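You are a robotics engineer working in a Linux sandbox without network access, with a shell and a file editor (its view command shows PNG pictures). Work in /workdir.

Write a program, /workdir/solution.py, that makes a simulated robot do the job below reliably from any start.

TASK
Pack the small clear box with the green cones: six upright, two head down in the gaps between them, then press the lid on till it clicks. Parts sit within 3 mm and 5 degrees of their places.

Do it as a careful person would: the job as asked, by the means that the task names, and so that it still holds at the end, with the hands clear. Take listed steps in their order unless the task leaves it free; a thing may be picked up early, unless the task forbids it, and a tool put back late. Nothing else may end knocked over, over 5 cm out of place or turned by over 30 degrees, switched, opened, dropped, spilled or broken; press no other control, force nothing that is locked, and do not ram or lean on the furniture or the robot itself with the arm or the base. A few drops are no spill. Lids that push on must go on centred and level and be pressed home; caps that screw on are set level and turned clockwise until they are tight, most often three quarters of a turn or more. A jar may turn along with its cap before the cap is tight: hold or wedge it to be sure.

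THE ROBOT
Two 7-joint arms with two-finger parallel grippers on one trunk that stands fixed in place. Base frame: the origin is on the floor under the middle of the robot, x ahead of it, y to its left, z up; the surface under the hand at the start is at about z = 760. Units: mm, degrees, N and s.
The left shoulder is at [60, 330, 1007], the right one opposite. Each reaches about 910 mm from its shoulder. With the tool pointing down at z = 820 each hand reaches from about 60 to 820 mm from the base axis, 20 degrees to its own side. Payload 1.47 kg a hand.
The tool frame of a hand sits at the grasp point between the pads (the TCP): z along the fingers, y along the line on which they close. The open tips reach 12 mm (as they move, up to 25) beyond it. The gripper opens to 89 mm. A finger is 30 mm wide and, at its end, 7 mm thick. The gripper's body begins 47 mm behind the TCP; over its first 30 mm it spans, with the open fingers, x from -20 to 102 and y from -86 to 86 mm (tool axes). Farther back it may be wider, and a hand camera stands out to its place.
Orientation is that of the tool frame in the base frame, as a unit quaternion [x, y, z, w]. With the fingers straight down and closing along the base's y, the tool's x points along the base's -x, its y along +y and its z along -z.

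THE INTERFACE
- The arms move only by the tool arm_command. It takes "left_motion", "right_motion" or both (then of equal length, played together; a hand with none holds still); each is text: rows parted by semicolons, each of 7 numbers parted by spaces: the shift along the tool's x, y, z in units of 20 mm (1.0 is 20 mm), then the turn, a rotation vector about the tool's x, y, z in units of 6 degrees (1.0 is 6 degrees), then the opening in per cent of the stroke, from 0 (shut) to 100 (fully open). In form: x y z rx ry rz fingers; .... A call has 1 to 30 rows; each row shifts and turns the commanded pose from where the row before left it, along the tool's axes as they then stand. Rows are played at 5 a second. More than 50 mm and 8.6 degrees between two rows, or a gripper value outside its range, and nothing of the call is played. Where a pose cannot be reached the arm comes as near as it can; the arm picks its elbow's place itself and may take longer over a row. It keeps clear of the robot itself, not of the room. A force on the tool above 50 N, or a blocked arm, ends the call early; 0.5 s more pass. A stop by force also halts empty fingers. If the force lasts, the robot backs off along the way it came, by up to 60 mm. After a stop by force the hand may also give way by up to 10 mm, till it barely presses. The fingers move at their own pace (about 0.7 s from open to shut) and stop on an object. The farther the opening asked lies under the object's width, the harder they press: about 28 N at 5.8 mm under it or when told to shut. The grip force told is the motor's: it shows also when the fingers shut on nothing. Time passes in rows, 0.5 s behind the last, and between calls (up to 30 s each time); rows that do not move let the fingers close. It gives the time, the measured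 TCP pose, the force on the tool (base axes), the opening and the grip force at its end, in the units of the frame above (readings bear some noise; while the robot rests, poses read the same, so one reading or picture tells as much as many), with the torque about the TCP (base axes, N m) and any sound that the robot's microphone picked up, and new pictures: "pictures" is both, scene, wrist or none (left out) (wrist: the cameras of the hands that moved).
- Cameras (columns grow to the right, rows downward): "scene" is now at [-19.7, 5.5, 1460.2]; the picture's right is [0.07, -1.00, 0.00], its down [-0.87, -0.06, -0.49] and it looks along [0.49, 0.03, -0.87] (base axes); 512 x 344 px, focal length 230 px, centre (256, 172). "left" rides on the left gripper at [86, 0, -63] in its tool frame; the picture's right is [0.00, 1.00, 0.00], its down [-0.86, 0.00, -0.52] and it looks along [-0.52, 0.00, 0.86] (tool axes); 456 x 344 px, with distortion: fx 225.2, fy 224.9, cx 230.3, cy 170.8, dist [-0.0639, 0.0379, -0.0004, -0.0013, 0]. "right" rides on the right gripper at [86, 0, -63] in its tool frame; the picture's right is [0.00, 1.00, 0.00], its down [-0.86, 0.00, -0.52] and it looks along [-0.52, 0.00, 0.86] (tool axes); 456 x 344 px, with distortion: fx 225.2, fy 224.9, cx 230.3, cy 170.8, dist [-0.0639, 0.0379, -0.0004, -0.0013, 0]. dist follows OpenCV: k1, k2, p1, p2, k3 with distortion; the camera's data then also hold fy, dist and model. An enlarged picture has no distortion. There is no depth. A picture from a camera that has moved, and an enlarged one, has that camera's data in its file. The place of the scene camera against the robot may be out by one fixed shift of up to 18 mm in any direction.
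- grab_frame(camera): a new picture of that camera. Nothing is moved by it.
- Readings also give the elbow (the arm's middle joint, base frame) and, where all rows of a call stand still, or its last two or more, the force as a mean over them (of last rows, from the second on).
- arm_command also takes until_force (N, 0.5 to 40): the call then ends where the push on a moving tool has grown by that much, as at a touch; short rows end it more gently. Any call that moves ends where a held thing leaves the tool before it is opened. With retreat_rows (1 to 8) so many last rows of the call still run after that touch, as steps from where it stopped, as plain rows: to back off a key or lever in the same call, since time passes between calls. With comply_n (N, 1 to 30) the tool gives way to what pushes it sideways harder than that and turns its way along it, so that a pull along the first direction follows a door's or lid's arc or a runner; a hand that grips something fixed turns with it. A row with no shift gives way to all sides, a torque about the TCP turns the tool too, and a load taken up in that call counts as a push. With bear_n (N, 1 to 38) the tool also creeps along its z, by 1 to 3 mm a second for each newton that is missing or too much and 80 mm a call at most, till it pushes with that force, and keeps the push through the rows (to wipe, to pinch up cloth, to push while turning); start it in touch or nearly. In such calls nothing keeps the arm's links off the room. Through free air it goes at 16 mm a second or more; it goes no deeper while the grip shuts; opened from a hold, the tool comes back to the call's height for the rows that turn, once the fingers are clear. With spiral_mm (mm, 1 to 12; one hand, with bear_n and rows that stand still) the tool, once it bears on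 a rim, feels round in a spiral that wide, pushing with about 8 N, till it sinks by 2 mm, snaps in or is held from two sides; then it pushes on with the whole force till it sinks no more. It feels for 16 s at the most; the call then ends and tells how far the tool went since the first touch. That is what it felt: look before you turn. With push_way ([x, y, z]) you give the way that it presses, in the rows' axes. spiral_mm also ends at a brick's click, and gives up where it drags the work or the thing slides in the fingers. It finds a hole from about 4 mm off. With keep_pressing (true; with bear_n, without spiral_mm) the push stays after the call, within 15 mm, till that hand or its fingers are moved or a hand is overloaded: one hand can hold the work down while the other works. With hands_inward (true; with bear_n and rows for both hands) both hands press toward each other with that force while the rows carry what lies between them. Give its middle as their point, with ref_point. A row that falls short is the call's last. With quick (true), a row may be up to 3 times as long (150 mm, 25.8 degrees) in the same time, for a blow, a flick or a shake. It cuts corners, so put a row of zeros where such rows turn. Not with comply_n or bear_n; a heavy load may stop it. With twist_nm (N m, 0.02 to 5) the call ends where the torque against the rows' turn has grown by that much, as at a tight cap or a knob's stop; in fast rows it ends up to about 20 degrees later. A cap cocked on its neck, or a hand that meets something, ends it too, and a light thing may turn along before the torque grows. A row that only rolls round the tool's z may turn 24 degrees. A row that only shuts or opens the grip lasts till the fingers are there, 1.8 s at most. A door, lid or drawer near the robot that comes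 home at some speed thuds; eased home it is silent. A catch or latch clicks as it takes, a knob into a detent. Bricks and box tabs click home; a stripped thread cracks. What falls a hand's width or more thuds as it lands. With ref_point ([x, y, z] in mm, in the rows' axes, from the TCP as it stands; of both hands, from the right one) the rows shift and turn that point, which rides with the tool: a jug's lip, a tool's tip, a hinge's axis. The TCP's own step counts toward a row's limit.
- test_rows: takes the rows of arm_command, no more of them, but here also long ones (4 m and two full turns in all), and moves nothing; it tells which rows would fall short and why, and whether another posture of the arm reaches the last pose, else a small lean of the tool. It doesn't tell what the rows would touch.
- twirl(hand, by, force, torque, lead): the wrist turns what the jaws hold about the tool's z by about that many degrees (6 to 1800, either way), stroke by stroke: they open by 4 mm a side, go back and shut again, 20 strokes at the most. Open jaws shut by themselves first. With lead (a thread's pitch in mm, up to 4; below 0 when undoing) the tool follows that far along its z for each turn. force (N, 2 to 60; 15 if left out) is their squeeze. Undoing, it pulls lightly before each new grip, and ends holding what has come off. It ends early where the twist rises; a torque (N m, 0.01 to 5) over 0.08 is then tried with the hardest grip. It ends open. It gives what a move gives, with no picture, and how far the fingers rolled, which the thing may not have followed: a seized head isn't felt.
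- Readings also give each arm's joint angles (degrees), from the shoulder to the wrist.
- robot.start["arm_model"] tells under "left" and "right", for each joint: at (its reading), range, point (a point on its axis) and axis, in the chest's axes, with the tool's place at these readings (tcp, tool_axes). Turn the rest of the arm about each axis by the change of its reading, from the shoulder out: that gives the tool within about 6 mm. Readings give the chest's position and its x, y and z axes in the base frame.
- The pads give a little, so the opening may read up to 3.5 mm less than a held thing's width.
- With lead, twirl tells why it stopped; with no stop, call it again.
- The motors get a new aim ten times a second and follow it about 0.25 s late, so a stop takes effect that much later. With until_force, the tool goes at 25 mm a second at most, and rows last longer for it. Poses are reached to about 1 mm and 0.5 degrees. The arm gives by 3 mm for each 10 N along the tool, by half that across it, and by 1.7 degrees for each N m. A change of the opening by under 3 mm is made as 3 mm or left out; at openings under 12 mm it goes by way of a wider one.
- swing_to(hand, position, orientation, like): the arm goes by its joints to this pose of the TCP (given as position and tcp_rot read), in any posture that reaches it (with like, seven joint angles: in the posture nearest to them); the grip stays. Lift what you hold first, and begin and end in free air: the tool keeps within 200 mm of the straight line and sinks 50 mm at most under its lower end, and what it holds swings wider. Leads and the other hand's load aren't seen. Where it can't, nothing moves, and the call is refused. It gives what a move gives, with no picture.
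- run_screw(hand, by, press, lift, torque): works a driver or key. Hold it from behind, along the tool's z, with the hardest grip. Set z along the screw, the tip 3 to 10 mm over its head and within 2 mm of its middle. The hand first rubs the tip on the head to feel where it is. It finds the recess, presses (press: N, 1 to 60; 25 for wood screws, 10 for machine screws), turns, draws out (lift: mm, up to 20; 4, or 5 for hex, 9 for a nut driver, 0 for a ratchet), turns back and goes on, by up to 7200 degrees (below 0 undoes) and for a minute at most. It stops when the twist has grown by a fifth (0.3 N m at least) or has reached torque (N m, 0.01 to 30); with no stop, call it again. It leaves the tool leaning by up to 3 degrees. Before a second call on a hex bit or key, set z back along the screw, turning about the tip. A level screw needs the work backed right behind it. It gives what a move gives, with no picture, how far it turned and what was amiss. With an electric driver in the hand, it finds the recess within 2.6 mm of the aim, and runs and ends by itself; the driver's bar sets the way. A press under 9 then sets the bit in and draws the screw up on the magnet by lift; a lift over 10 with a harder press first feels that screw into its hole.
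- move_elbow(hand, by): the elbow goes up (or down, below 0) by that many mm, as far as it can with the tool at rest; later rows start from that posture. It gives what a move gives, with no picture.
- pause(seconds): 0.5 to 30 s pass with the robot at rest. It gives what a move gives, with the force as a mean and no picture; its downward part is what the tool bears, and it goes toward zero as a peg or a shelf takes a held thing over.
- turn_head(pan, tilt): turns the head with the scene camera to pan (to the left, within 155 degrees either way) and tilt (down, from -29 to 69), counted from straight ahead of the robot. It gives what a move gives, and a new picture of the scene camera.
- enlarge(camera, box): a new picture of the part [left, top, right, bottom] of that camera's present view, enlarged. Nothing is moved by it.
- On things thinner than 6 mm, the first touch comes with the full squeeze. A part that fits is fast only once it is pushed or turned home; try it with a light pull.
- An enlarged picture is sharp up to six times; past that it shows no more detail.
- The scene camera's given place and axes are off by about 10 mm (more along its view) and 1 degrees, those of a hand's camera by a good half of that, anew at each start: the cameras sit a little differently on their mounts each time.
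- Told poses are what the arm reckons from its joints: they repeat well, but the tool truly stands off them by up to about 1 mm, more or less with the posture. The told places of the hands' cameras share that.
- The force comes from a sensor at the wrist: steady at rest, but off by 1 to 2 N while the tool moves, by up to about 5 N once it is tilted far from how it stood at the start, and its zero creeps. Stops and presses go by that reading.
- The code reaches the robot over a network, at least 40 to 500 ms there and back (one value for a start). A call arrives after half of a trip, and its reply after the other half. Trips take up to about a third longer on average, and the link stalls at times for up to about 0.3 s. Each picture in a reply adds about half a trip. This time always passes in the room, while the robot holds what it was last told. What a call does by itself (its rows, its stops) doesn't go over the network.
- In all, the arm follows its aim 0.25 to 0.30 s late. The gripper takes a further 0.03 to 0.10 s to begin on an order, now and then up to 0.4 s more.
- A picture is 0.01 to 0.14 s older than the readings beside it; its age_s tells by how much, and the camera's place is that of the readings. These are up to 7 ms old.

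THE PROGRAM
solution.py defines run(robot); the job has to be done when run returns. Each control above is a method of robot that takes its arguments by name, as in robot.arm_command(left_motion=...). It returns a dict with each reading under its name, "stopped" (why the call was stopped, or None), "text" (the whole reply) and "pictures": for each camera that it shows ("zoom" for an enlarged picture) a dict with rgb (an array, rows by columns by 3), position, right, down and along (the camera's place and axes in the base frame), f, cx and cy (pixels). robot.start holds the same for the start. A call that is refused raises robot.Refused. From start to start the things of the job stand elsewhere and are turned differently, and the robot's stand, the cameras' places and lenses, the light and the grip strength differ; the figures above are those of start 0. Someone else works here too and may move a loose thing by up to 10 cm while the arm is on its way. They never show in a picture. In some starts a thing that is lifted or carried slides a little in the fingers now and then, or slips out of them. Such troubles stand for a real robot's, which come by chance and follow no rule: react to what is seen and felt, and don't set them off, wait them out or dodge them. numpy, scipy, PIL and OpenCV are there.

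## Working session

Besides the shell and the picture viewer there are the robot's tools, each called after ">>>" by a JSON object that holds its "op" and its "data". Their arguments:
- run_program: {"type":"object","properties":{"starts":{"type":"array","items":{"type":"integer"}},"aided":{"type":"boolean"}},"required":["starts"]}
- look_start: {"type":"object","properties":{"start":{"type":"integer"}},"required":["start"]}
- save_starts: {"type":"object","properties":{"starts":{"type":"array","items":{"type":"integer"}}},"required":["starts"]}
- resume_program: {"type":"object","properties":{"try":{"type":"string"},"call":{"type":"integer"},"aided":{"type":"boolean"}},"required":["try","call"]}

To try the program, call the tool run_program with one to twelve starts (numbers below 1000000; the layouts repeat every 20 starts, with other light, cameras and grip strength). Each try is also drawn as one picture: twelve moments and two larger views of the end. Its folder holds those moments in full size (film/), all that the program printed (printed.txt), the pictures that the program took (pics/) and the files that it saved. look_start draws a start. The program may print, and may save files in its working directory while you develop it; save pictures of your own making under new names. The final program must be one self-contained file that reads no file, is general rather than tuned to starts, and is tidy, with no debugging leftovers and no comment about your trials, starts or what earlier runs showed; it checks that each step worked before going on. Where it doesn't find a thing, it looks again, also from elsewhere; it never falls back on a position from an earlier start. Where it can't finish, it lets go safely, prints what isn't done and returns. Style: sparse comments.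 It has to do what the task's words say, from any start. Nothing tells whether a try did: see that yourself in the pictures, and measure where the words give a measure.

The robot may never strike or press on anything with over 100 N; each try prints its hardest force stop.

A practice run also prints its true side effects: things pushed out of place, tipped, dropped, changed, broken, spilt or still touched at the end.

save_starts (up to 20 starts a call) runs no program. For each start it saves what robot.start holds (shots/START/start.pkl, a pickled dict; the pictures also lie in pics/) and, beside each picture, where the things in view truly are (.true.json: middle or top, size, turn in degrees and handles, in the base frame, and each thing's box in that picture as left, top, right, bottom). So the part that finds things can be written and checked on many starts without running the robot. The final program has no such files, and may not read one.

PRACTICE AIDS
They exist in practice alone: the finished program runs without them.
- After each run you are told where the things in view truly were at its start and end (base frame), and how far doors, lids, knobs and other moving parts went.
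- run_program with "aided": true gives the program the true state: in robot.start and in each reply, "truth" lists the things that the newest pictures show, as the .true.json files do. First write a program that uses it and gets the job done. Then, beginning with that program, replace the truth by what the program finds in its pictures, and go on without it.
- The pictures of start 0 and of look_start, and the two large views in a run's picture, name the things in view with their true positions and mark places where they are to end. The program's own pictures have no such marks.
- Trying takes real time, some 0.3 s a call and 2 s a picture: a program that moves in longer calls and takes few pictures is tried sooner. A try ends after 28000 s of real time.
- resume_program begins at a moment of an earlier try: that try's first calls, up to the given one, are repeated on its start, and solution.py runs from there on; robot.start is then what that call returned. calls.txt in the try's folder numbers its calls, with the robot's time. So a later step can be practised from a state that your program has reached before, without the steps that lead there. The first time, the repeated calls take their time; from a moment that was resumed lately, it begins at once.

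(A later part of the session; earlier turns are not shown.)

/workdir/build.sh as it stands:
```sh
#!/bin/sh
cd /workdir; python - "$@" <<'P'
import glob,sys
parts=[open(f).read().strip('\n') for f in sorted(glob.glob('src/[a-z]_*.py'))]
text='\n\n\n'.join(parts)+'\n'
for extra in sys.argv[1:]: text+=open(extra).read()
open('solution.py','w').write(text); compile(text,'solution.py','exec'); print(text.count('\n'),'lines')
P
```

```bash
cd /workdir && sed -n 1,330p src/e_job.py
```

```text
class Job:
    def __init__(self, robot):
        self.robot = robot
        self.arms = [Arm(robot, 'left'), Arm(robot, 'right')]
        self.eye = Eye(robot, 'scene')
        self.head = self.eye.whole.told
        self.scene_rim = None
        self.table = Table()
        self.active = None
        self.tried = []
        self.corrections = 0
        self.lid_trace = None   # where the lid was last known to be
        self.prepared = self.in_order = self.lid_on = self.lid_shut = False

    # Moving about

    def shape(self, arm):
        shape = hand_shape(min(arm.width, arm.opening), max(arm.width, arm.opening))
        return shape if arm.load is None else with_load(shape, arm.load.out(arm.load_shell))

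    def route(self, arm, goal):
        return self.table.route(arm.aim, goal, self.shape(arm))

    def travel(self, arm, goal):
        arm.move(self.route(arm, goal), step=45 if arm.load is None else 30, rest=1)

    def park(self):
        if self.active is not None:
            self.travel(self.active, self.active.parking)
            self.active.unwind()
            self.active = None

    def use(self, arm):
        if arm is not self.active:
            self.park()
            self.active = arm
        if not arm.calibrated:
            self.calibrate(arm)

    def choose(self, plans_for, rise):
        """The easiest plan that an arm really can follow, or None; the arm at work is preferred."""
        plans = []
        for arm in sorted(self.arms, key=lambda arm: (arm is not self.active, not arm.calibrated)):
            plans = sorted(plans + plans_for(arm), key=self.price)
            limit = 14 if arm is self.active or len(plans) == len([p for p in plans if p.arm is arm]) else np.inf
            plan = next((plan for plan in plans[:12] if self.price(plan) < limit and self.check_plan(plan, rise)), None)
            if plan is not None:
                return plan
        return next((plan for plan in plans[:30] if self.check_plan(plan, rise)), None)

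    def check_plan(self, plan, rise):
        arm, table = plan.arm, self.table
        self.use(arm)
        shape = hand_shape(plan.width, plan.opening)
        plan.hover, above = table.aloft([raised(plan.pick, rise), raised(plan.put, 50)], shape)
        there, across = table.route(arm.aim, plan.hover, shape), table.route(plan.hover, above, shape)
        return arm.reaches(there, [plan.pick], across, [plan.put])

    def price(self, plan):
        again = sum(side == plan.arm.side and np.linalg.norm(plan.pick - pick) < 25 for side, pick in self.tried)
        return plan.cost + turning(plan.pick, plan.arm.aim) + 4 * (plan.arm is not self.active) + 2 * again

    # Looking

    def turn_head(self, pan, tilt):
        self.head = told_camera(self.robot.turn_head(pan=pan, tilt=tilt)['pictures']['scene'])

    def find_box(self):
        for pan, tilt in ((None, None), (0, 55), (-25, 50), (25, 50), (0, 68), (0, 40)):
            if pan is not None:
                self.turn_head(pan, tilt)
            whole = View(self.robot.grab_frame(camera='scene')['pictures']['scene'])
            for spot in jig_spots(whole):
                view = self.eye.look(spot + grid([-100, 100], [-100, 100], [0, RIM]), self.head)
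                box, agreement, self.scene_rim = find_rim(view, Frame.level(spot, 0), 40, range(0, 180, 5))
                if agreement > 0.65 and in_jig(view, box):
                    self.table.box = Frame.level(box.origin, wrap(box.yaw + 80, 180) - 80)
                    return
        raise Trouble('the box was not found')

    def measure_leaflet(self, margin):
        box = self.table.box
        view = self.eye.look(box.out(grid([-130, 130], [40, 180], [0])), self.head)
        self.table.leaflet_gap = leaflet_gap(view, box) - margin

    def calibrate(self, arm):
        """Finds how the hand camera sits on its mount, and where the box is, from several views of the rim."""
        table = self.table
        poses, sights, strain = viewpoints(table, arm, table.box.out(UP * RIM))
        cost = strain + turning(poses, arm.aim) + 3.0 * (np.abs(arm.sign * poses[:, 3] - 90) > 125)
        outlines, places = [], []
        for _ in range(14):
            if len(outlines) == 6 or not np.isfinite(cost).any():
                break
            novelty = [np.linalg.norm((poses - place) / [60, 60, 40, 70, 25, 1], axis=1) for place in places]
            best = np.argmin(cost - (1.5 * np.min(novelty, 0) if places else poses[:, 2] / 30 - 8 * sights[:, 2]))
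            cost[best] = np.inf
            pose = poses[best].copy()
            if not arm.reaches(self.route(arm, pose)):
                continue
            self.travel(arm, pose)
            radius = 18 if outlines else 58
            view = arm.look(table.box.out(grid([-40 - radius, 40 + radius], [-28 - radius, 28 + radius], [RIM])))
            _, agreement, outline = find_rim(view, table.box, radius, (-6, -3, 0, 3, 6))
            if agreement > 0.7:
                outlines.append(outline)
                places.append(pose)
                level = Frame.level([*table.box.origin[:2], TABLE], table.box.yaw)
                box, arm.eye.error, agreements = calibrate(outlines, level, [20, 20, 0.7, 5], [6, 0.6])
                poses[:, :3] += box.origin - table.box.origin
                table.move_box(box)
        if len(outlines) < 4 or np.median(agreements) < 0.5:
            raise Trouble(f'the {arm.side} camera did not see the box well enough')
        arm.calibrated = True

    def views_of(self, arm, point, half, count=1):
        """Pictures of what lies round a point: the first from above, the others from far-apart sides."""
        poses, sights, strain = viewpoints(self.table, arm, point)
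        slants = np.degrees(np.arccos(-sights[:, 2]))
        taken = []
        for _ in range(min(len(poses), 8 + 4 * count)):
            if taken:
                cost = -12 * np.min([np.linalg.norm(sights - sight, axis=1) for sight in taken], 0) + (slants / 35) ** 2
            else:
                cost = (slants / 12) ** 2 + (poses[:, 2] - TABLE) / 80
            best = np.argmin(cost + strain + 2 * turning(poses, arm.aim))
            strain[best] = np.inf
            if arm.reaches(self.route(arm, poses[best])):
                self.travel(arm, poses[best])
                taken.append(sights[best])
                yield arm.look(self.table.box.moved(point - self.table.box.origin).out(
                    grid([-half[0], half[0]], [-half[1], half[1]], [-20, 18])))
                if len(taken) == count:
                    return

    def look_into_box(self, arm):
        view = next(self.views_of(arm, self.table.box.out(UP * RIM), (56, 44)), None)
        if view is None:
            raise Trouble('no view into the box is in reach')
        return view

    def note(self, view):
        """Takes over the things that a view shows on the cloth, and forgets those missing from it."""
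        table = self.table
        view = view.without(table.leaflet() + [table.jig()], 2.0)
        level = table.box.origin[2]
        cones = [cone for cone, _ in find_cones(view, level) if table.in_range(cone_middle(cone))]
        cones = [cone for cone in cones if not table.at_jig(cone)]
        hidden = [old for old in table.loose if table.at_jig(old) or view.shows(old.out(CONE_SHELL)).mean() < 0.9]
        table.loose = cones + [old for old in hidden if all(apart(old, new) > 14 for new in cones)]
        if table.lid is None or not self.lid_at_box():
            lids = [(good, lid) for lid, good in find_lids(view, level) if table.in_range(lid.origin) and good > 0.6]
            if lids:
                table.lid = max(lids, key=lambda item: item[0])[1]
            elif table.lid is not None and view.shows(table.lid.out(LID_SHELL)).mean() > 0.9:
                table.lid = None

    def lid_at_box(self):
        """Whether the lid rests on the jig or on the box, not flat on the cloth."""
        lid = self.table.lid
        return lid is not None and lid.origin[2] > self.table.box.origin[2] + 3

    def survey(self):
        """Looks over the table with the hands out of the way."""
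        self.park()
        table = self.table
        table.loose = [cone for cone in table.loose if table.at_jig(cone)]
        for us in ([-330, -60], [-135, 135], [60, 330]):
            for vs in ([-310, -80], [-150, 100]):
                self.note(self.eye.look(table.box.out(grid(us, vs, [0, CONE_LENGTH])), self.head))

    def missing(self):
        return len(self.table.cones()) < len(SLOTS + GAPS) or self.table.lid is None

    def sweep(self):
        """Looks with the hand cameras for what the head's camera did not find."""
        for u, v in ((-120, 0), (120, 0), (-110, -140), (0, -130), (130, -140), (250, -20), (0, -240), (-230, -80)):
            if not self.missing():
                return
            arm = self.arms[u > 200]
            self.use(arm)
            for view in self.views_of(arm, self.table.box.out([u, v, 20]), (95, 95)):
                self.note(view)

    def locate_box(self, view, reach=3.5):
        box, agreement = fit([rim_outline(view)], sliding(self.table.box), [2, 2, 0.5, 2], reach)
        if agreement > 0.55:
            self.table.move_box(box)
        return agreement > 0.55

    def inspect(self, arm, thoroughly=False):
        """Finds which places in the box hold a cone, and any cone that lies astray in or at the jig."""
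        table = self.table
        view = self.look_into_box(arm)
        if not (self.locate_box(view) or self.locate_box(view, 7.0) or thoroughly):
            raise Trouble('the rim of the box was not seen')
        expected, table.packed = len(table.packed), {}
        table.loose = [cone for cone in table.loose if not table.in_box(cone)]
        for place in GAPS + SLOTS:
            others = [table.model(other) for other in SLOTS if other != place] + list(table.packed.values())
            cone = cone_at(view, table.model(place), others)
            if cone is not None:
                table.packed[place] = cone
        if len(table.packed) < len(SLOTS + GAPS):
            if thoroughly or len(table.packed) < expected or len(unexplained(view, table.cones(), table.jig())):
                self.find_strays(arm)
        self.report('inspect')
        for place in SLOTS if not any(gap in table.packed for gap in GAPS) else ():
            if place in table.packed and self.offset(place) > (2.0 if self.corrections < 4 else 2.7):
                self.corrections += 1
                table.loose.append(table.packed.pop(place))

    def offset(self, place):
        return apart(self.table.packed[place], self.table.model(place))

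    def find_strays(self, arm):
        table = self.table
        table.loose = [cone for cone in table.loose if not table.at_jig(cone)]
        views = [view.without(table.leaflet(), 2.0)
                 for view in self.views_of(arm, table.box.out(UP * 30), (85, 72), count=3)]
        table.packed = {place: cone for place, cone in table.packed.items()
                        if all(view.share(view.green(), cone.out(CONE_SHELL)) > 0.55 for view in views)}
        self.note(views[0])
        for _ in range(3):
            cone = find_stray(views, table.cones(), table.jig(22.0), table.sunk)
            self.report('stray', cone)
            if cone is None:
                return
            if cone.z[2] > 0.99:
                cone = standing_cone(cone.origin)
            table.loose = [other for other in table.loose if apart(other, cone) > 12] + [cone]

    def find_lid(self, arm):
        """Looks round the place where the lid was last, for a lid that lies askew or on the box."""
        table, trace = self.table, self.lid_trace
        guess = Frame.level([*trace.origin[:2], TABLE + 22], trace.yaw)
        views = list(self.views_of(arm, guess.origin + UP * 10, (85, 85), count=3))
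        lid, agreement = find_lid_near(views, guess, table.box) if views else (None, 0)
        self.report('lidsearch', lid, agreement)
        if agreement > 0.5:
            table.lid = lid

    def look_at_load(self, arm, *more):
        points = (arm.frame * arm.load).out(arm.load_shell)
        return arm.look(np.vstack([points + shift for shift in grid([-9, 9], [-9, 9], [-9, 9])] + list(more)))

    def check_load(self, arm, view):
        """Measures how the held thing sits in the fingers; returns whether it was seen."""
        if arm.load_shell is CONE_SHELL:
            clear = view.without([cone.out(CONE_SHELL) for cone in self.table.packed.values()], 1.0)
            outlines, doubt = cone_outlines(clear), np.array([0.8, 0.4, 0.6, 1.0, 1.5, 1.0])
            pivot = UP * np.clip((BASE_RADIUS - arm.width / 2) / np.tan(np.radians(TAPER)), 0, 32)
        else:
            across = np.abs(arm.load.axes[1]).round()
            squash = 1 - across * (1 - min(arm.width / (across @ [75.0, 52.4, 1.0]), 1))
            outlines, doubt, pivot = lid_outlines(view, squash), np.array([1.5, 0.6, 1.0, 1.0, 2.0, 1.5]), UP * 10
        place = floating(view.hand * arm.load, pivot, view.hand)
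        seen, agreement = fit(outlines, place, doubt, 3.0)
        for reach in (3.0, 8.0) if agreement < 0.9 else ():
            slid, better = fit(outlines, place, doubt * [2.5, 1, 3, 3, 4, 2], reach)
            if better > max(agreement + 0.08, 0.7):
                seen, agreement = slid, better
        self.report('load', view.hand.inverse() * seen, agreement)
        if agreement > 0.6:
            arm.load = view.hand.inverse() * seen
        return agreement > 0.6

    # Handling

    def grip(self, grasp, thing, shell, opening):
        arm = grasp.arm
        self.tried.append((arm.side, grasp.pick))
        arm.move([raised(grasp.pick, arm.aim[2] - grasp.pick[2])])
        if arm.lower(grasp.pick):
            if arm.pose[2] > grasp.pick[2] + 2.5:
                raise Trouble('the fingers met something on their way down')
            arm.move([raised(arm.aim, 1.2)])
        arm.set_opening(opening)
        if not arm.grips():
            raise Trouble('the fingers closed on nothing')
        arm.load, arm.load_shell = arm.frame.inverse() * thing, shell

    def lift(self, grasp):
        arm = grasp.arm
        arm.move([raised(arm.aim, grasp.hover[2] - arm.aim[2])], step=15, rest=1)
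        return self.check_load(arm, self.look_at_load(arm))

    def let_go(self, arm, opening):
        thing, arm.load = arm.frame * arm.load, None
        arm.set_opening(opening)
        arm.move([raised(arm.aim, 45)], step=12)
        return thing

    def take_cone(self, grasp, cone, goal):
        """Lifts the cone; gives False where a close look has called for another plan."""
        table, arm = self.table, grasp.arm
        arm.opening = grasp.opening
        self.travel(arm, grasp.hover)
        if not table.at_jig(cone):
            self.note(arm.look(cone_middle(cone) + grid([-55, 55], [-55, 55], [-20, 20])))
            seen = min(table.loose, key=lambda other: apart(other, cone), default=cone)
            if seen is cone or apart(seen, cone) > 30:
                self.tried.append((arm.side, grasp.pick))
                raise Trouble('a cone was not seen where it was expected')
            if angle_between(seen.z, cone.z) > 8 or apart(seen, cone) > 8:
                return False
            grasp.follow(seen, 0 if stands(seen) else wrap(azimuth(seen.z) - azimuth(cone.z)))
            cone = seen
            if table.headroom(grasp.pick, hand_shape(grasp.width, grasp.opening), skip=cone)[0] < 0.5:
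                self.tried.append((arm.side, grasp.pick))
                return False
        self.grip(grasp, cone, CONE_SHELL, 0.0)
        table.remove(cone)
        if goal.lean is not ANYHOW:
            if abs(arm.width - grasp.width) > 3.5:
                arm.load = None
                raise Trouble('the fingers did not close on the cone as planned')
            arm.load = arm.load.moved([0, -arm.load.out(UP * (30 if grasp.width < 16 else 0))[1], 0])
        self.lift(grasp)
        return True

    def put_pose(self, arm, goal, yaw):
        poses, _ = cone_puts(self.table, [yaw], arm.load, arm.width, goal)
        if not len(poses):
            poses, cost = cone_puts(self.table, arm.yaws(self.table.box.yaw, 15), arm.load, arm.width, goal)
            cost = cost + effort(arm, poses, 50) + turning(poses, arm.aim)
            if not np.isfinite(cost).any():
                raise Trouble('the hand has no room to set the cone down')
            poses = poses[[np.argmin(cost)]]
        if goal.place in SLOTS:
```

```bash
cd /workdir && sed -n 331,610p src/e_job.py; cat dev/spy.py
```

```text
            poses[0, :3] -= Frame.level([0, 0, 0], poses[0, 3]).out([*arm.drift, 0])
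        return poses[0]

    def put_cone(self, arm, goal, yaw):
        table = self.table
        for allowed in (2.2, 2.2, 5.0):
            put = self.put_pose(arm, goal, yaw)
            self.travel(arm, table.aloft(put, self.shape(arm))[0])
            if goal.place is None:
                view = self.look_at_load(arm)
            else:
                view = self.look_at_load(arm, table.box.out(RIM_LINE), table.box.out(RIM_LINE * 1.15))
            self.check_load(arm, view)
            if goal.place in SLOTS:
                self.locate_box(view.without([(view.hand * arm.load).out(CONE_SHELL)]))
            put = self.put_pose(arm, goal, put[3])
            arm.move([raised(put, arm.aim[2] - put[2])], step=8)
            falls = put[2] > goal.pose_for(arm.load, put[3])[2] + 2
            touched = arm.lower(put if falls else raised(put, -1.5))
            self.report('put', touched, arm.pose - put, put[2] - goal.pose_for(arm.load, put[3])[2])
            if not touched or arm.pose[2] < put[2] + allowed or (goal.place is None and arm.pose[2] < put[2] + 15):
                return self.let_go(arm, arm.width + 5.5)
            arm.move([raised(arm.aim, 20)], step=10)
            if goal.place in SLOTS:
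                goal.spot[:2] *= 0.95
        raise Trouble('the cone met something on its way down')

    def move_cone(self, choices):
        """Carries out the first of the (cone, goal) choices for which there is a way."""
        table = self.table
        for cone, goal in choices:
            grasp = self.choose(lambda arm: cone_plans(table, arm, cone, goal), 30)
            if grasp is not None:
                break
        else:
            raise Trouble('no cone can be taken')
        arm, from_jig = grasp.arm, table.at_jig(cone)
        self.report('move', cone, goal, grasp)
        if not self.take_cone(grasp, cone, goal):
            return
        cone = self.put_cone(arm, goal, grasp.put[3])
        yaw = arm.aim[3]
        if goal.place is None:
            table.loose.append(cone)
            for view in self.views_of(arm, cone_middle(cone), (90, 90)):
                self.note(view)
            if from_jig:
                self.inspect(arm)
            return
        table.packed[goal.place] = cone
        self.inspect(arm)
        if goal.place in SLOTS and goal.place in table.packed:
            miss = Frame.level(table.box.out(goal.spot), yaw).into(table.packed[goal.place].origin)[:2]
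            arm.drift = np.clip(arm.drift + 0.35 * miss, -1.2, 1.2)

    def choices(self, place):
        """What may be done to fill a place, best first."""
        table = self.table
        target = Goal.in_box(table, place)
        stand, lay, drop = (Goal(table, table.free_spot(), lean) for lean in (UPRIGHT, LYING, ANYHOW))
        cones = sorted(table.loose, key=lambda cone: apart(cone, table.model((0, 0))))
        inside = [cone for cone in cones if table.in_box(cone)]
        if inside:
            if len(inside) == 1 and stands(inside[0]) and place in SLOTS:
                yield inside[0], target
            inside.sort(key=lambda cone: -cone_middle(cone)[2])
            yield from ((cone, stand if stands(cone) else drop) for cone in inside)
            uprights = [cone for cone in table.packed.values() if stands(cone)]
            yield from ((cone, stand) for cone in sorted(uprights, key=lambda cone: apart(cone, inside[0])))
            return
        ready = [cone for cone in cones if stands(cone) == (place in SLOTS)]
        yield from ((cone, drop) for cone in cones if table.at_jig(cone) and not stands(cone))
        yield from ((cone, target) for cone in ready)
        yield from ((cone, stand if stands(cone) else drop) for cone in ready)
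        others = [cone for cone in cones if cone not in ready]
        yield from ((cone, lay if stands(cone) else stand) for cone in others)
        yield from ((cone, stand if stands(cone) else drop) for cone in others)

    def seat(self):
        return self.table.box.moved(UP * LID_RESTING)

    def take_lid(self):
        """Lifts the lid; gives None where a close look has called for another plan."""
        table, lid = self.table, self.table.lid
        if lid is None:
            raise Trouble('the lid was not found')
        grasp = self.choose(lambda arm: lid_plans(table, arm, self.seat()), 45)
        if grasp is None:
            raise Trouble('the lid cannot be taken')
        arm, arm.opening = grasp.arm, grasp.opening
        self.travel(arm, grasp.hover)
        if not self.lid_at_box():
            self.note(arm.look(lid.origin + grid([-70, 70], [-70, 70], [0, LID_HEIGHT])))
            if table.lid is None or table.lid is lid:
                self.tried.append((arm.side, grasp.pick))
                raise Trouble('the lid was not seen where it was expected')
            turn = wrap(table.lid.yaw - lid.yaw, 180)
            if abs(turn) > 8 or np.linalg.norm(table.lid.origin - lid.origin) > 8:
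                return None
            lid = Frame.level(table.lid.origin, lid.yaw + turn)
            grasp.follow(lid, turn)
        self.lid_trace, table.lid = lid, None
        self.grip(grasp, lid, LID_SHELL, grasp.width - 10)
        if not self.lift(grasp):
            raise Trouble('the lid was not seen in the hand')
        return grasp

    def put_lid(self):
        table = self.table
        grasp = self.take_lid()
        if grasp is None:
            return
        arm = grasp.arm
        for _ in range(3):
            put = lid_pose(arm.load, self.seat(), grasp.put[3])
            self.travel(arm, table.aloft(put, self.shape(arm))[0])
            view = self.look_at_load(arm, table.box.out(RIM_LINE * 1.1))
            self.check_load(arm, view)
            self.locate_box(view, 2.5)
            put = lid_pose(arm.load, self.seat(), put[3])
            arm.move([raised(put, arm.aim[2] - put[2])], step=8)
            arm.heard = ''
            touched = arm.lower(raised(put, -2), last=9)
            self.report('put', touched, arm.pose - put, 0)
            if arm.pose[2] < put[2] + 2.5:
                self.lid_trace = table.lid = self.let_go(arm, grasp.width + 12)
                self.check_seat(arm)
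                return
            arm.move([raised(arm.aim, 20)], step=10)
        raise Trouble('the lid would not go on')

    def check_seat(self, arm):
        """Measures whether the lid lies centred and level on the box."""
        table = self.table
        view = self.look_into_box(arm)
        lid, agreement = fit(lid_outlines(view), floating(table.lid, UP * 10, table.box), [2, 2, 1.5, 3, 3, 3], 3.0)
        self.report('lid', table.box.inverse() * lid, agreement)
        if agreement < 0.6:
            raise Trouble('the lid was not seen on the box')
        off = self.seat().into(lid.origin)
        square = angle_between(lid.z, UP) < 4 and abs(wrap(lid.yaw - table.box.yaw, 180)) < 3
        self.lid_on = square and np.all(np.abs(off) < [2.8, 2.8, 3.5]) and off[2] < 1.5
        self.lid_trace = table.lid = lid

    def press_lid(self):
        table, arm = self.table, self.active
        top = np.array([*table.lid.origin[:2], self.seat().origin[2] + LID_HEIGHT])
        poses = np.array([pose_at(top, [15 * np.sign(tilt), 0, finger_reach(0)], yaw, tilt)
                          for yaw in arm.yaws(table.box.yaw, 30) for tilt in (0, 12, -12, 20, -20, 30, -30)])
        poses = poses[table.headroom(poses, hand_shape(0, 0), skip=table.lid) > -1]
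        cost = effort(arm, poses, 20) + (poses[:, 4] / 8) ** 2 + turning(poses, arm.aim)
        press = next((pose for pose in poses[np.argsort(cost)[:20]]
                      if arm.reaches(self.route(arm, raised(pose, 20)), [raised(pose, -15)])), None)
        if press is None:
            raise Trouble('the lid cannot be reached for pressing')
        arm.opening = 0.0
        self.travel(arm, raised(press, 20))
        idle = arm.force[2]
        arm.lower(raised(press, -6))
        first = arm.pose.copy()
        for _ in range(14):
            arm.move([arm.aim + [*(0.6 * (first - arm.pose)[:2]), -2.0, 0, 0, 0]], rest=1, bearing=True)
            self.report('press', arm.pose - press, arm.force, arm.heard)
            if 'snap' in arm.heard or arm.force[2] - idle > 40:
                break
        arm.move([raised(press, 30)], step=12)
        self.lid_shut = 'snap' in arm.heard
        if not self.lid_shut:
            raise Trouble('the lid did not click')
        self.check_seat(arm)

    def set_down(self, arm):
        """Puts whatever the hand still holds on a free spot of the cloth."""
        table = self.table
        spot = table.free_spot()
        if arm.load_shell is CONE_SHELL:
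            goals = [Goal(table, spot, lean) for lean in (UPRIGHT, LYING, ANYHOW)]
            goal = next(goal for goal in goals if abs(goal.tilt_for(arm.load)) < 55)
            self.put_cone(arm, goal, arm.aim[3])
        else:
            put = lid_pose(arm.load, Frame.level(table.box.out(spot), (arm.frame * arm.load).yaw), arm.aim[3])
            self.travel(arm, table.aloft(put, self.shape(arm))[0])
            arm.lower(raised(put, -2))
            self.lid_trace = self.let_go(arm, STROKE)

    # The course of the job

    def prepare(self):
        self.park()
        for arm in self.arms:
            arm.move([arm.parking])
            arm.unwind()
        self.find_box()
        self.measure_leaflet(40.0)
        self.use(self.arms[0])
        _, self.eye.error, _ = calibrate([self.scene_rim], self.table.box, [0.3, 0.3, 0.3, 0.2], [15, 1])
        self.park()
        self.measure_leaflet(3.0)
        self.survey()
        self.sweep()
        self.prepared = self.in_order = True

    def free_hand(self):
        arm = self.active
        if arm is None:
            return
        arm.move([arm.aim], rest=1) if arm.load is None else None
        if arm.load is not None and arm.grips():
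            self.set_down(arm)
            return
        if arm.load is not None and arm.load_shell is LID_SHELL:
            self.lid_trace = arm.frame * arm.load
        arm.load = None
        if arm.grips():
            arm.set_opening(arm.width + 5)
        arm.move([raised(arm.aim, 30)], step=15)

    def recover(self):
        """Takes stock anew after something has gone wrong."""
        table, arm = self.table, self.active or self.arms[0]
        self.free_hand()
        table.lid, self.lid_on = None, False
        self.survey()
        self.use(arm if arm.calibrated else self.arms[0])
        if table.lid is None and self.lid_trace is not None:
            self.find_lid(self.active)
        if not self.lid_at_box():
            self.inspect(self.active, thoroughly=True)
            self.sweep()
        elif np.linalg.norm(table.lid.origin - self.seat().origin) < 5:
            self.check_seat(self.active)
        self.in_order = True

    def step(self):
        place = next((place for place in SLOTS + GAPS if place not in self.table.packed), None)
        if not self.prepared:
            self.prepare()
        elif not self.in_order:
            self.recover()
        elif place is not None:
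            self.move_cone(self.choices(place))
        elif not self.lid_on:
            self.put_lid()
        else:
            self.press_lid()

    def left_undone(self):
        packed = self.table.packed
        undone = [f'{sum(place not in packed for place in places)} cone(s) to go in {way}'
                  for places, way in ((SLOTS, 'upright'), (GAPS, 'head down')) if not all(p in packed for p in places)]
        undone += [f'a cone stands {self.offset(place):.1f} mm off its place' for place in packed
                   if self.offset(place) > 3]
        return undone + ([] if self.lid_shut and self.lid_on else ['the lid is not shut'])

    def run(self):
        setbacks = 0
        for _ in range(70):
            try:
                self.step()
            except (Trouble, self.robot.Refused) as trouble:
                print('Trouble:', trouble)
                setbacks, self.in_order = setbacks + 1, False
            if self.lid_shut or setbacks > 12:
                break
        for action in (self.free_hand, self.park):
            try:
                action()
            except (Trouble, self.robot.Refused) as trouble:
                print('Trouble:', trouble)
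        undone = self.left_undone()
        print('Not done: ' + '; '.join(undone) if undone else 'The box is packed and its lid has clicked shut.')

    def report(self, *args):
        pass


def run(robot):
    Job(robot).run()


import pickle as _pk, sys as _sys, time as _time
np.set_printoptions(precision=1,suppress=True,linewidth=220)
_out=open('report.txt','w'); _print=print
def print(*a):
    _print(*a,file=_out,flush=True)
    if any(k in str(a[0]) for k in('STOP','Trouble','END','Not done','FAULT','stray','lidsearch')) or 'thud' in str(a): _print(*a)
FAULTS=globals().get('FAULTS')
class _Spy:
    def __init__(s,robot): s._r=robot; s.start=robot.start; s.Refused=robot.Refused; s.log=[]; s.truth=robot.start.get('truth'); s.t=0; s.job=None; s.n=0
    def __getattr__(s,name):
        f=getattr(s._r,name)
        def g(**kw):
            s.n+=1; r=f(**kw); s.t=r.get('time_s',s.t)
            if r.get('stopped') and 'as much as' not in r['stopped']: print(f'   [{s.n} {s.t:.0f}s] STOP '+r['stopped'][:70])
            if r.get('heard'): print(f'   [{s.n} {s.t:.0f}s] HEARD',r['heard'])
            for cam,p in (r.get('pictures') or {}).items():
                fr=_sys._getframe(1); names=[]
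                while fr: names.append(fr.f_code.co_name); fr=fr.f_back
                names=[n for n in names if n not in('look','look_at_load','look_into_box','g','views_of','<listcomp>')]
                s.truth=r.get('truth'); j=s.job; a=j.active; T=j.table; fz=lambda f:None if f is None else (f.origin,f.axes)
                eye=j.eye if kw.get('camera','scene')=='scene' else a.eye
                s.log.append(dict(n=s.n,label=names[0],cam=kw.get('camera'),pic=p,truth=s.truth,err=eye.error.copy(),box=fz(T.box),lid=fz(T.lid),gap=T.leaflet_gap,trace=fz(j.lid_trace),
                    packed={k:fz(v) for k,v in T.packed.items()},loose=[fz(c) for c in T.loose],
                    pose=None if a is None else a.pose.copy(),width=None if a is None else a.width,mount=None if a is None else fz(a.mount),load=None if a is None else fz(a.load)))
            return r
        return g
def _report(j,kind,*a):
    s=j.robot; tr=s.truth or []; pre=f'[{s.n} {s.t:.0f}s p{len(s.log)-1}] {kind}'; T=j.table; arm=j.active
    def near(p,name):
        c=[t for t in tr if name in t['name']]
        return min(c,key=lambda t:np.linalg.norm(t['centre']-p)) if c else None
    if kind=='load':
        cone=arm.load_shell is CONE_SHELL; m=[0,0,20 if cone else 10.5]; p=arm.frame.out(a[0].out(m)); t=near(p,'green' if cone else 'lid')
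        print(pre,'w%.1f/%.0fN'%(arm.width,arm.squeeze),'moved',a[0].out(m)-arm.load.out(m),'lean %.1f'%wrap(lean_in_hand(a[0])-lean_in_hand(arm.load)),'ag %.2f'%a[1],'' if t is None else f"truth-est {arm.frame.axes.T@(t['centre']-p)} tilt {t['tilt']} est {angle_between(arm.frame.axes@a[0].z,UP):.0f}")
    elif kind=='inspect':
        print(pre,' '.join('-' if p not in T.packed else '%.1f,%.1f'%tuple(T.box.into(cone_middle(T.packed[p]))[:2]-p) for p in SLOTS+GAPS),'loose',len(T.loose),'drift',arm.drift)
    elif kind in('stray','lidsearch'):
        if a[0] is None: _print(pre,None,file=_out); return
        p=a[0].out([0,0,20 if kind=='stray' else 10.5]); t=near(p,'green' if kind=='stray' else 'lid')
        print(pre,T.box.into(p),'tilt %.0f az %.0f'%(angle_between(a[0].z,UP),azimuth(a[0].z)),*['%.2f'%x for x in a[1:]],'' if t is None else f"truth-est {t['centre']-p} tilt {t['tilt']} yaw {t['yaw']}")
    elif kind=='move': print(pre,T.box.into(cone_middle(a[0])),'tilt %.0f'%angle_between(a[0].z,UP),'->',a[1].spot,a[1].lean,a[2].arm.side,a[2].pick[3:5],a[2].put[3:5],'w %.1f/%.1f cost %.1f'%(a[2].width,a[2].opening,a[2].cost))
    elif kind=='put': print(pre,a[0],a[1],'fall %.1f'%a[2],'pose',arm.side,arm.pose[3:5])
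    elif kind=='lid': print(pre,a[0].origin,'tilt %.1f yaw %.1f ag %.2f'%(angle_between(a[0].z,UP),wrap(a[0].yaw,180),a[1]))
    elif kind=='press':
        if 'snap' in a[2] or a[1][2]>30: print(pre,a[0][:3],a[1])
    else: print(pre,*a)
Job.report=_report
def run(robot):
    spy=_Spy(robot); job=spy.job=Job(spy); t=_time.time()
    if FAULTS: FAULTS(job)
    try: job.run()
    finally:
        try:
            tr=robot.grab_frame(camera='scene').get('truth')
            if tr and job.table.box is not None:
                T=job.table; lid=[t for t in tr if 'lid' in t['name']]; B=[t for t in tr if 'box' in t['name']]+[t for t in lid if job.lid_shut]
                b=Frame.level([*np.mean([x['centre'][:2] for x in B],0),760],T.box.yaw+wrap(B[0]['yaw']-T.box.yaw,180)) if B else T.box
                nom=np.array(SLOTS+GAPS); cs=[t for t in tr if 'green' in t['name']]
                off=[np.linalg.norm(nom-b.into(t['centre'])[:2],axis=1).min() for t in cs]
                print('END off',np.array(off),'tilt',[t['tilt'] for t in cs],'lid',[(int(t['centre'][2]),t['tilt']) for t in lid],'mine',np.array([job.offset(p) for p in SLOTS+GAPS if p in T.packed]))
        except Exception as e: print('END fail',e)
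        print('errors',job.eye.error,[a.eye.error for a in job.arms],'gap',job.table.leaflet_gap,'real %.0fs'%(_time.time()-t)); _pk.dump(spy.log,open('log.pkl','wb'))
```

```bash
cd /workdir && ./build.sh dev/spy.py
```

```text
1795 lines
```

>>> {"op": "run_program", "data": {"starts": [5,9], "aided": true}}

```text
start 5: the program ran to its end; ended at 1954 s after 1210 calls; force stops 0; side effects: none; picture: runs/016_start5/film.png
truly, at the start (base frame, mm): green incense cone middle [479.0, 158.0, 780.0], turned 49.0 degrees; green incense cone middle [480.0, 228.0, 780.0], turned 149.0 degrees; green incense cone middle [467.0, 116.0, 780.0], turned 171.0 degrees; green incense cone middle [568.0, 203.0, 780.0], turned 164.0 degrees; green incense cone middle [453.0, 59.0, 780.0], turned -158.0 degrees; green incense cone middle [610.0, 192.0, 780.0], turned -132.0 degrees; green incense cone middle [432.0, -56.0, 767.0], turned 86.0 degrees; green incense cone middle [482.0, -77.0, 767.0], turned 66.0 degrees; raised clear lid middle [544.0, -139.0, 770.0], turned -90.0 degrees; small clear box middle [576.0, 30.0, 783.0], turned -102.0 degrees; packing leaflet middle [748.0, -5.0, 893.0], turned -103.0 degrees
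truly, at the end (base frame, mm): green incense cone middle [592.0, 48.0, 790.0], turned 95.0 degrees; green incense cone middle [571.0, 53.0, 790.0], turned 105.0 degrees; green incense cone middle [587.0, 27.0, 790.0], turned 155.0 degrees; green incense cone middle [565.0, 32.0, 790.0], turned 165.0 degrees; green incense cone middle [581.0, 3.0, 790.0], turned -156.0 degrees; green incense cone middle [560.0, 9.0, 790.0], turned -132.0 degrees; green incense cone middle [470.0, 51.0, 780.0], turned -64.0 degrees; green incense cone middle [482.0, -77.0, 767.0], turned 66.0 degrees; raised clear lid middle [544.0, -139.0, 770.0], turned -90.0 degrees
Trouble: the fingers met something on their way down
Trouble: the cone met something on its way down
Trouble: the cone met something on its way down
Trouble: the cone met something on its way down
Trouble: the cone met something on its way down
Trouble: the cone met something on its way down
Trouble: the cone met something on its way down
Trouble: the cone met something on its way down
Trouble: the cone met something on its way down
Trouble: the cone met something on its way down
Trouble: the cone met something on its way down
Trouble: the cone met something on its way down
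Trouble: the cone met something on its way down
Not done: 4 cone(s) to go in upright; 2 cone(s) to go in head down; the lid is not shut
END off [  0.5   1.3   1.1   1.1   1.5   0.6  97.  115.7] tilt [0, 0, 0, 0, 0, 0, 0, 99] lid [(770, 0)] mine [0.7 1.1]

start 9: the program ran to its end; ended at 1598 s after 949 calls; force stops 0; side effects: none; picture: runs/016_start9/film.png
truly, at the start (base frame, mm): green incense cone middle [251.0, 121.0, 780.0], turned 91.0 degrees; green incense cone middle [313.0, 104.0, 780.0], turned 137.0 degrees; green incense cone middle [309.0, 150.0, 780.0], turned -155.0 degrees; green incense cone middle [333.0, 208.0, 780.0], turned -140.0 degrees; green incense cone middle [320.0, 49.0, 780.0], turned -126.0 degrees; green incense cone middle [390.0, 222.0, 780.0], turned -90.0 degrees; green incense cone middle [324.0, -59.0, 767.0], turned 110.0 degrees; green incense cone middle [378.0, -57.0, 767.0], turned 90.0 degrees; raised clear lid middle [468.0, -37.0, 770.0], turned -80.0 degrees; packing leaflet middle [602.0, 120.0, 893.0], turned -77.0 degrees; small clear box middle [419.0, 79.0, 783.0], turned -78.0 degrees; short incense cone middle [798.0, -274.0, 819.0], turned 99.0 degrees; short incense cone middle [815.0, -230.0, 824.0], turned 73.0 degrees; short incense cone middle [813.0, -244.0, 811.0], turned 122.0 degrees; short incense cone middle [817.0, -280.0, 817.0], turned -54.0 degrees; short incense cone middle [837.0, -219.0, 807.0], turned 70.0 degrees
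truly, at the end (base frame, mm): green incense cone middle [327.0, 37.0, 767.0], turned 132.0 degrees; green incense cone middle [429.0, 81.0, 790.0], turned 157.0 degrees; green incense cone middle [408.0, 76.0, 790.0], turned 172.0 degrees; green incense cone middle [413.0, 55.0, 790.0], turned -139.0 degrees; green incense cone middle [434.0, 59.0, 790.0], turned -126.0 degrees; green incense cone middle [290.0, 117.0, 767.0], turned -152.0 degrees; green incense cone middle [298.0, -28.0, 780.0], turned -35.0 degrees; green incense cone middle [425.0, 103.0, 790.0], turned -109.0 degrees; raised clear lid middle [468.0, -37.0, 770.0], turned -80.0 degrees; small clear box middle [419.0, 79.0, 783.0], turned -78.0 degrees; packing leaflet middle [602.0, 120.0, 893.0], turned -77.0 degrees
Trouble: a cone was not seen where it was expected
[152 244s p45] stray [22.1  9.9 30.8] tilt 1 az 171 truth-est [ 0.7 -0.1 -0.1] tilt 0 yaw -126.0
   [223 356s] STOP stopped in row 7 (left hand): the held thing left the tool; the comman
Trouble: the held thing left the fingers
Trouble: the cone met something on its way down
   [318 528s] STOP stopped in row 9 (left hand): the held thing left the tool; the comman
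Trouble: the held thing left the fingers
Trouble: the cone met something on its way down
[443 740s p127] stray [-18.4  12.7  42.1] tilt 5 az -52 truth-est [ -2.1   2.4 -11.1] tilt 0 yaw -158.0
[443 740s p127] stray [ 22.7 -10.3  29.9] tilt 1 az 12 truth-est [-0.1  0.5  1. ] tilt 0 yaw -139.0
Trouble: the fingers closed on nothing
[471 789s p137] stray [-18.7  12.2  42.3] tilt 4 az -57 truth-est [ -1.5   2.4 -11.3] tilt 0 yaw -158.0
[471 789s p137] stray [ 22.5 -10.4  30. ] tilt 0 az 48 truth-est [-0.   0.5  1. ] tilt 0 yaw -139.0
Trouble: the fingers closed on nothing
[499 837s p147] stray [-18.6  12.3  42.1] tilt 4 az -52 truth-est [ -1.4   2.5 -11.3] tilt 0 yaw -158.0
[499 837s p147] stray [ 22.6 -10.4  30. ] tilt 1 az 53 truth-est [0.2 0.5 0.9] tilt 0 yaw -139.0
Trouble: the fingers closed on nothing
[527 886s p157] stray [-18.7  12.3  41.6] tilt 5 az -55 truth-est [ -1.6   2.4 -10.9] tilt 0 yaw -158.0
[527 886s p157] stray [ 22.5 -10.5  29.8] tilt 1 az 27 truth-est [0.1 0.5 0.9] tilt 0 yaw -139.0
Trouble: the fingers closed on nothing
[555 935s p167] stray [ 22.5 -10.5  29.9] tilt 1 az 60 truth-est [0.  0.5 0.9] tilt 0 yaw -139.0
[555 935s p167] stray [-21.6  11.1  30.6] tilt 0 az 83 truth-est [ 0.1 -0.1  0.3] tilt 0 yaw -158.0
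Trouble: the cone met something on its way down
Trouble: the cone met something on its way down
Trouble: the cone met something on its way down
Trouble: the cone met something on its way down
Not done: 4 cone(s) to go in upright; 2 cone(s) to go in head down; the lid is not shut
END off [ 87.2   1.3   0.7   1.    1.  114.4 140.9   1. ] tilt [99, 0, 0, 0, 0, 100, 0, 0] lid [(770, 0)] mine [1.1 1. ]
```

```bash
cd /workdir; head -70 runs/016_start5/report.txt | cut -c1-220
```

```text
[35 56s p15] move [  -2.5 -126.1   20. ] tilt 0 -> [22.3 11.2  9.5] 180.0 left [2.7 0. ] [2.7 0. ] w 10.6/23.6 cost 0.1
[43 76s p17] load w10.8/28N moved [0.1 0.7 0.1] lean -0.3 ag 0.91 truth-est [ 0.7 -0.4 -0.9] tilt 1 est 1
[45 79s p18] load w10.8/27N moved [-0.1 -0.   0.2] lean 0.2 ag 0.66 truth-est [ 0.5 -0.8 -1.2] tilt 1 est 1
[48 85s p18] put False [ 0.2  0.1 -0.4  0.1 -0.1  0.1] fall 0.0 pose left [2.7 0. ]
[53 90s p19] inspect 0.3,-0.9 - - - - - - - loose 7 drift [0. 0.]
[54 90s p19] move [ -61.6 -124.2   19.9] tilt 0 -> [ 0.  11.2  9.5] 180.0 left [17.7  0. ] [2.7 0. ] w 10.6/23.6 cost 0.3
[62 103s p21] load w10.5/28N moved [-0.   0.6  0.1] lean 0.2 ag 0.92 truth-est [ 0.9 -0.6 -1.4] tilt 1 est 1
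[64 107s p22] load w10.5/28N moved [-0.3  0.   0.1] lean 0.4 ag 0.70 truth-est [ 1.1 -0.3 -1.3] tilt 0 est 1
[67 112s p22] put False [ 0.2  0.5 -1.7 -0.1  0.1  0. ] fall 1.4 pose left [ 2.6 -0.5]
[72 118s p23] inspect 1.1,-1.1 0.0,-0.4 - - - - - - loose 6 drift [-0.3 -0.3]
[73 118s p23] move [-104.8 -121.6   20.1] tilt 0 -> [-22.3  11.2   9.5] 180.0 left [32.7  0. ] [77.7  0. ] w 10.4/23.4 cost 0.4
[81 131s p25] load w10.8/28N moved [-0.2  0.4  0.2] lean 1.0 ag 0.92 truth-est [-0.1 -1.1 -1.8] tilt 1 est 1
[83 134s p26] load w10.8/28N moved [-0.2  0.1  0.1] lean 0.4 ag 0.90 truth-est [ 0.3 -1.  -1.8] tilt 1 est 1
[86 140s p26] put False [ 0.4 -0.3 -0.2  0.4 -0.1  0.3] fall 0.0 pose left [78.1 -1.4]
[91 146s p27] inspect 1.2,-1.2 0.2,-0.5 2.0,0.3 - - - - - loose 5 drift [-0.3 -0.3]
[92 146s p27] move [-165.4   -1.2   19.5] tilt 0 -> [ 22.3 -11.2   9.5] 180.0 left [ 77.1 -10. ] [ 77.1 -10. ] w 10.4/23.4 cost 0.7
[100 158s p29] load w9.9/28N moved [0.  0.3 0. ] lean 0.1 ag 0.75 truth-est [ 0.2  0.  -0.6] tilt 1 est 0
[102 162s p30] load w9.9/28N moved [-0.   0.   0.1] lean 0.3 ag 0.88 truth-est [ 0.3 -0.8 -0.6] tilt 0 est 1
[105 168s p30] put True [-0.3 -0.5  0.2 -0.  -0.  -0.1] fall 0.0 pose left [ 77.1 -10.5]
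[110 174s p31] inspect 1.2,-0.8 0.2,-0.5 1.9,0.3 0.1,0.9 - - - - loose 4 drift [-0.8 -0.5]
[111 174s p31] move [-167.1  -45.5   20.2] tilt 0 -> [  0.  -11.2   9.5] 180.0 left [77.2  0. ] [77.2  0. ] w 10.4/23.4 cost 0.0
[119 186s p33] load w10.5/28N moved [0.1 0.2 0. ] lean 0.2 ag 0.77 truth-est [ 0.2  0.1 -0.3] tilt 1 est 0
[121 190s p34] load w10.5/28N moved [0.  0.2 0.2] lean 1.0 ag 0.91 truth-est [ 0.  -0.5 -1. ] tilt 1 est 1
[124 196s p34] put True [ 0.5  0.3 -0.2 -0.1  0.1  0.2] fall 2.0 pose left [77.1 -1.2]
[129 201s p35] inspect 1.3,-0.7 0.1,-0.8 1.9,0.3 0.2,1.0 -0.1,-0.1 - - - loose 3 drift [-1.  -0.7]
[130 201s p35] move [-171.4 -137.3   19.9] tilt 0 -> [-22.3 -11.2   9.5] 180.0 left [77.1  0. ] [77.1  0. ] w 10.4/23.4 cost 0.0
[138 214s p37] load w10.8/28N moved [-0.1  0.2  0.1] lean 0.5 ag 0.81 truth-est [ 0.9 -0.9 -1.1] tilt 1 est 1
[140 218s p38] load w10.8/28N moved [-0.   0.2  0.1] lean 0.8 ag 0.90 truth-est [ 0.  -0.9 -1.3] tilt 1 est 1
[143 224s p38] put False [-0.2 -0.   0.  -0.2 -0.2 -0.1] fall 0.0 pose left [76.9 -1.5]
[148 230s p39] inspect 1.3,-0.8 0.1,-0.8 1.8,0.8 0.2,0.9 -0.0,-0.1 -2.1,-1.4 - - loose 2 drift [-1.  -0.6]
[149 230s p39] move [-25.1 -12.9  29.5] tilt 0 -> [   0. -110.    0.] 180.0 left [122.1   0. ] [77.1  0. ] w 10.4/23.4 cost 0.7
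[156 243s p40] load w10.8/28N moved [2.5 1.1 1.1] lean 0.4 ag 0.87 truth-est [ 1.5 -1.2 -2.8] tilt 2 est 2
[158 246s p41] load w10.8/28N moved [0.1 0.  0. ] lean 0.0 ag 0.93 truth-est [ 1.3 -1.  -3. ] tilt 3 est 3
[161 252s p41] put False [ 0.4  0.4 -1.2  0.1  0.1 -0.1] fall 0.0 pose left [77.2 -0.2]
[169 261s p43] inspect 1.3,-0.8 0.1,-0.8 2.0,0.8 0.2,0.9 0.1,-0.1 - - - loose 3 drift [-1.  -0.6]
[170 261s p43] move [-21.   12.3  29.5] tilt 0 -> [-22.3  11.2   9.5] 180.0 left [77.1  0. ] [77.1  0. ] w 10.4/23.4 cost 0.1
[177 274s p44] load w10.8/28N moved [-0.6  0.8 -0. ] lean 0.6 ag 0.90 truth-est [ 0.1 -0.6 -1.1] tilt 1 est 1
[179 276s p45] load w10.8/28N moved [-0.4  0.1  0.2] lean 0.7 ag 0.90 truth-est [ 0.4 -1.3 -1.3] tilt 1 est 1
[182 282s p45] put False [-0.3 -0.5 -0.1 -0.1  0.  -0. ] fall 0.0 pose left [77.1 -1.5]
[187 288s p46] inspect 1.3,-0.7 0.1,-0.7 1.4,-0.0 0.2,1.0 0.1,0.0 - - - loose 3 drift [-1.  -0.6]
[188 288s p46] move [   0.2 -108.6   19.8] tilt 0 -> [-22.3 -11.2   9.5] 180.0 left [77.2  0. ] [77.2  0. ] w 10.4/23.4 cost 0.0
[196 301s p48] load w10.5/28N moved [-0.2  0.7  0.2] lean 1.0 ag 0.91 truth-est [ 0.5 -0.8 -1.6] tilt 1 est 1
[198 304s p49] load w10.5/28N moved [-0.2  0.1  0. ] lean 0.4 ag 0.91 truth-est [ 0.5 -0.6 -1.1] tilt 1 est 1
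[201 309s p49] put False [ 0.4  0.1  0.1 -0.2  0.  -0.1] fall 1.0 pose left [77.  -1.5]
[206 315s p50] inspect 1.3,-0.7 0.1,-0.8 1.4,0.4 0.2,0.9 0.1,-0.1 -2.1,-1.1 - - loose 2 drift [-1.2 -0.7]
[207 315s p50] move [-25.1 -12.6  29.5] tilt 0 -> [-22.3 -11.2   9.5] 180.0 left [167.2   0. ] [167.2   0. ] w 10.4/19.4 cost 1.5
Trouble: the fingers met something on their way down
[233 357s p60] stray None
[233 357s p60] inspect - -0.2,-0.6 0.9,0.5 - - - - - loose 2 drift [-1.2 -0.7]
[282 452s p74] move [ 115.3 -122.     7.2] tilt 99 -> [   0. -110.    0.] 180.0 right [-95.6 -60. ] [-12.5  39.1] w 12.9/25.9 cost 7.7
[290 467s p76] load w12.7/28N moved [ 0.2  0.2 -0.1] lean -0.1 ag 0.89 truth-est [-0.8  0.2 -1.2] tilt 99 est 99
[292 472s p77] load w12.7/28N moved [-0.1  0.1 -0. ] lean -0.1 ag 0.33 truth-est [-0.3 -1.   0.4] tilt 2 est 2
[295 479s p77] put True [-0.3 -0.2  0.3  0.2  0.  -0.3] fall 0.0 pose right [-12.2  39.2]
[301 485s p78] move [   0.5 -110.8   19.9] tilt 0 -> [22.3 11.2  9.5] 180.0 right [-12.5   0. ] [-12.5   0. ] w 10.4/23.4 cost 0.0
[309 497s p80] load w10.5/28N moved [-0.1 -0.2  0.2] lean 0.7 ag 0.85 truth-est [-0.5 -1.  -0.3] tilt 2 est 1
[311 500s p81] load w10.5/28N moved [-0.2  0.  -0. ] lean 0.4 ag 0.53 truth-est [ 0.4 -0.9 -0.3] tilt 2 est 1
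[313 503s p81] put True [-0.5  0.4 39.2  0.   0.1  0.1] fall 0.0 pose right [-12.4  -0.5]
[316 506s p82] load w10.5/28N moved [-0.3  0.  -0. ] lean 0.5 ag 0.51 truth-est [ 0.5 -0.7 -0.6] tilt 2 est 1
[318 508s p82] put True [-0.1  0.6 37.6  0.   0.1  0.1] fall 1.5 pose right [-12.4  -0.5]
[321 514s p83] load w9.6/28N moved [1.  0.5 1.1] lean 0.9 ag 0.76 truth-est [-0.9 -0.   0.9] tilt 1 est 1
[323 517s p83] put True [ 0.2 -0.2 41.1  0.1 -0.   0. ] fall 0.0 pose right [-102.6   -1.5]
Trouble: the cone met something on its way down
[326 521s p84] load w9.6/28N moved [-0.8 -0.3  0.4] lean 1.8 ag 0.96 truth-est [-1.   0.3  0. ] tilt 1 est 2
[329 527s p84] put True [ 0.8  0.4  0.3  0.  -0.1 -0.2] fall 0.0 pose right [-102.6   -3.4]
[351 558s p94] stray None
[351 558s p94] inspect 1.4,-0.6 -0.3,-0.8 0.9,0.3 - - - - - loose 2 drift [0. 0.]
[382 622s p102] move [  -0.3 -109.2   20. ] tilt 0 -> [ 22.3 -11.2   9.5] 180.0 left [47.5  0. ] [77.5  0. ] w 10.6/23.6 cost 0.2
[390 637s p104] load w9.9/28N moved [-0.3  0.3  0.2] lean 0.6 ag 0.93 truth-est [-0.4 -0.1  0. ] tilt 1 est 1
[392 640s p105] load w9.9/28N moved [-0.1  0.  -0. ] lean -0.1 ag 0.58 truth-est [-0.2 -0.7 -0.5] tilt 1 est 1
[394 642s p105] put True [ 0.   0.5 40.2 -0.   0.2 -0. ] fall 0.0 pose left [77.5 -0.2]
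```

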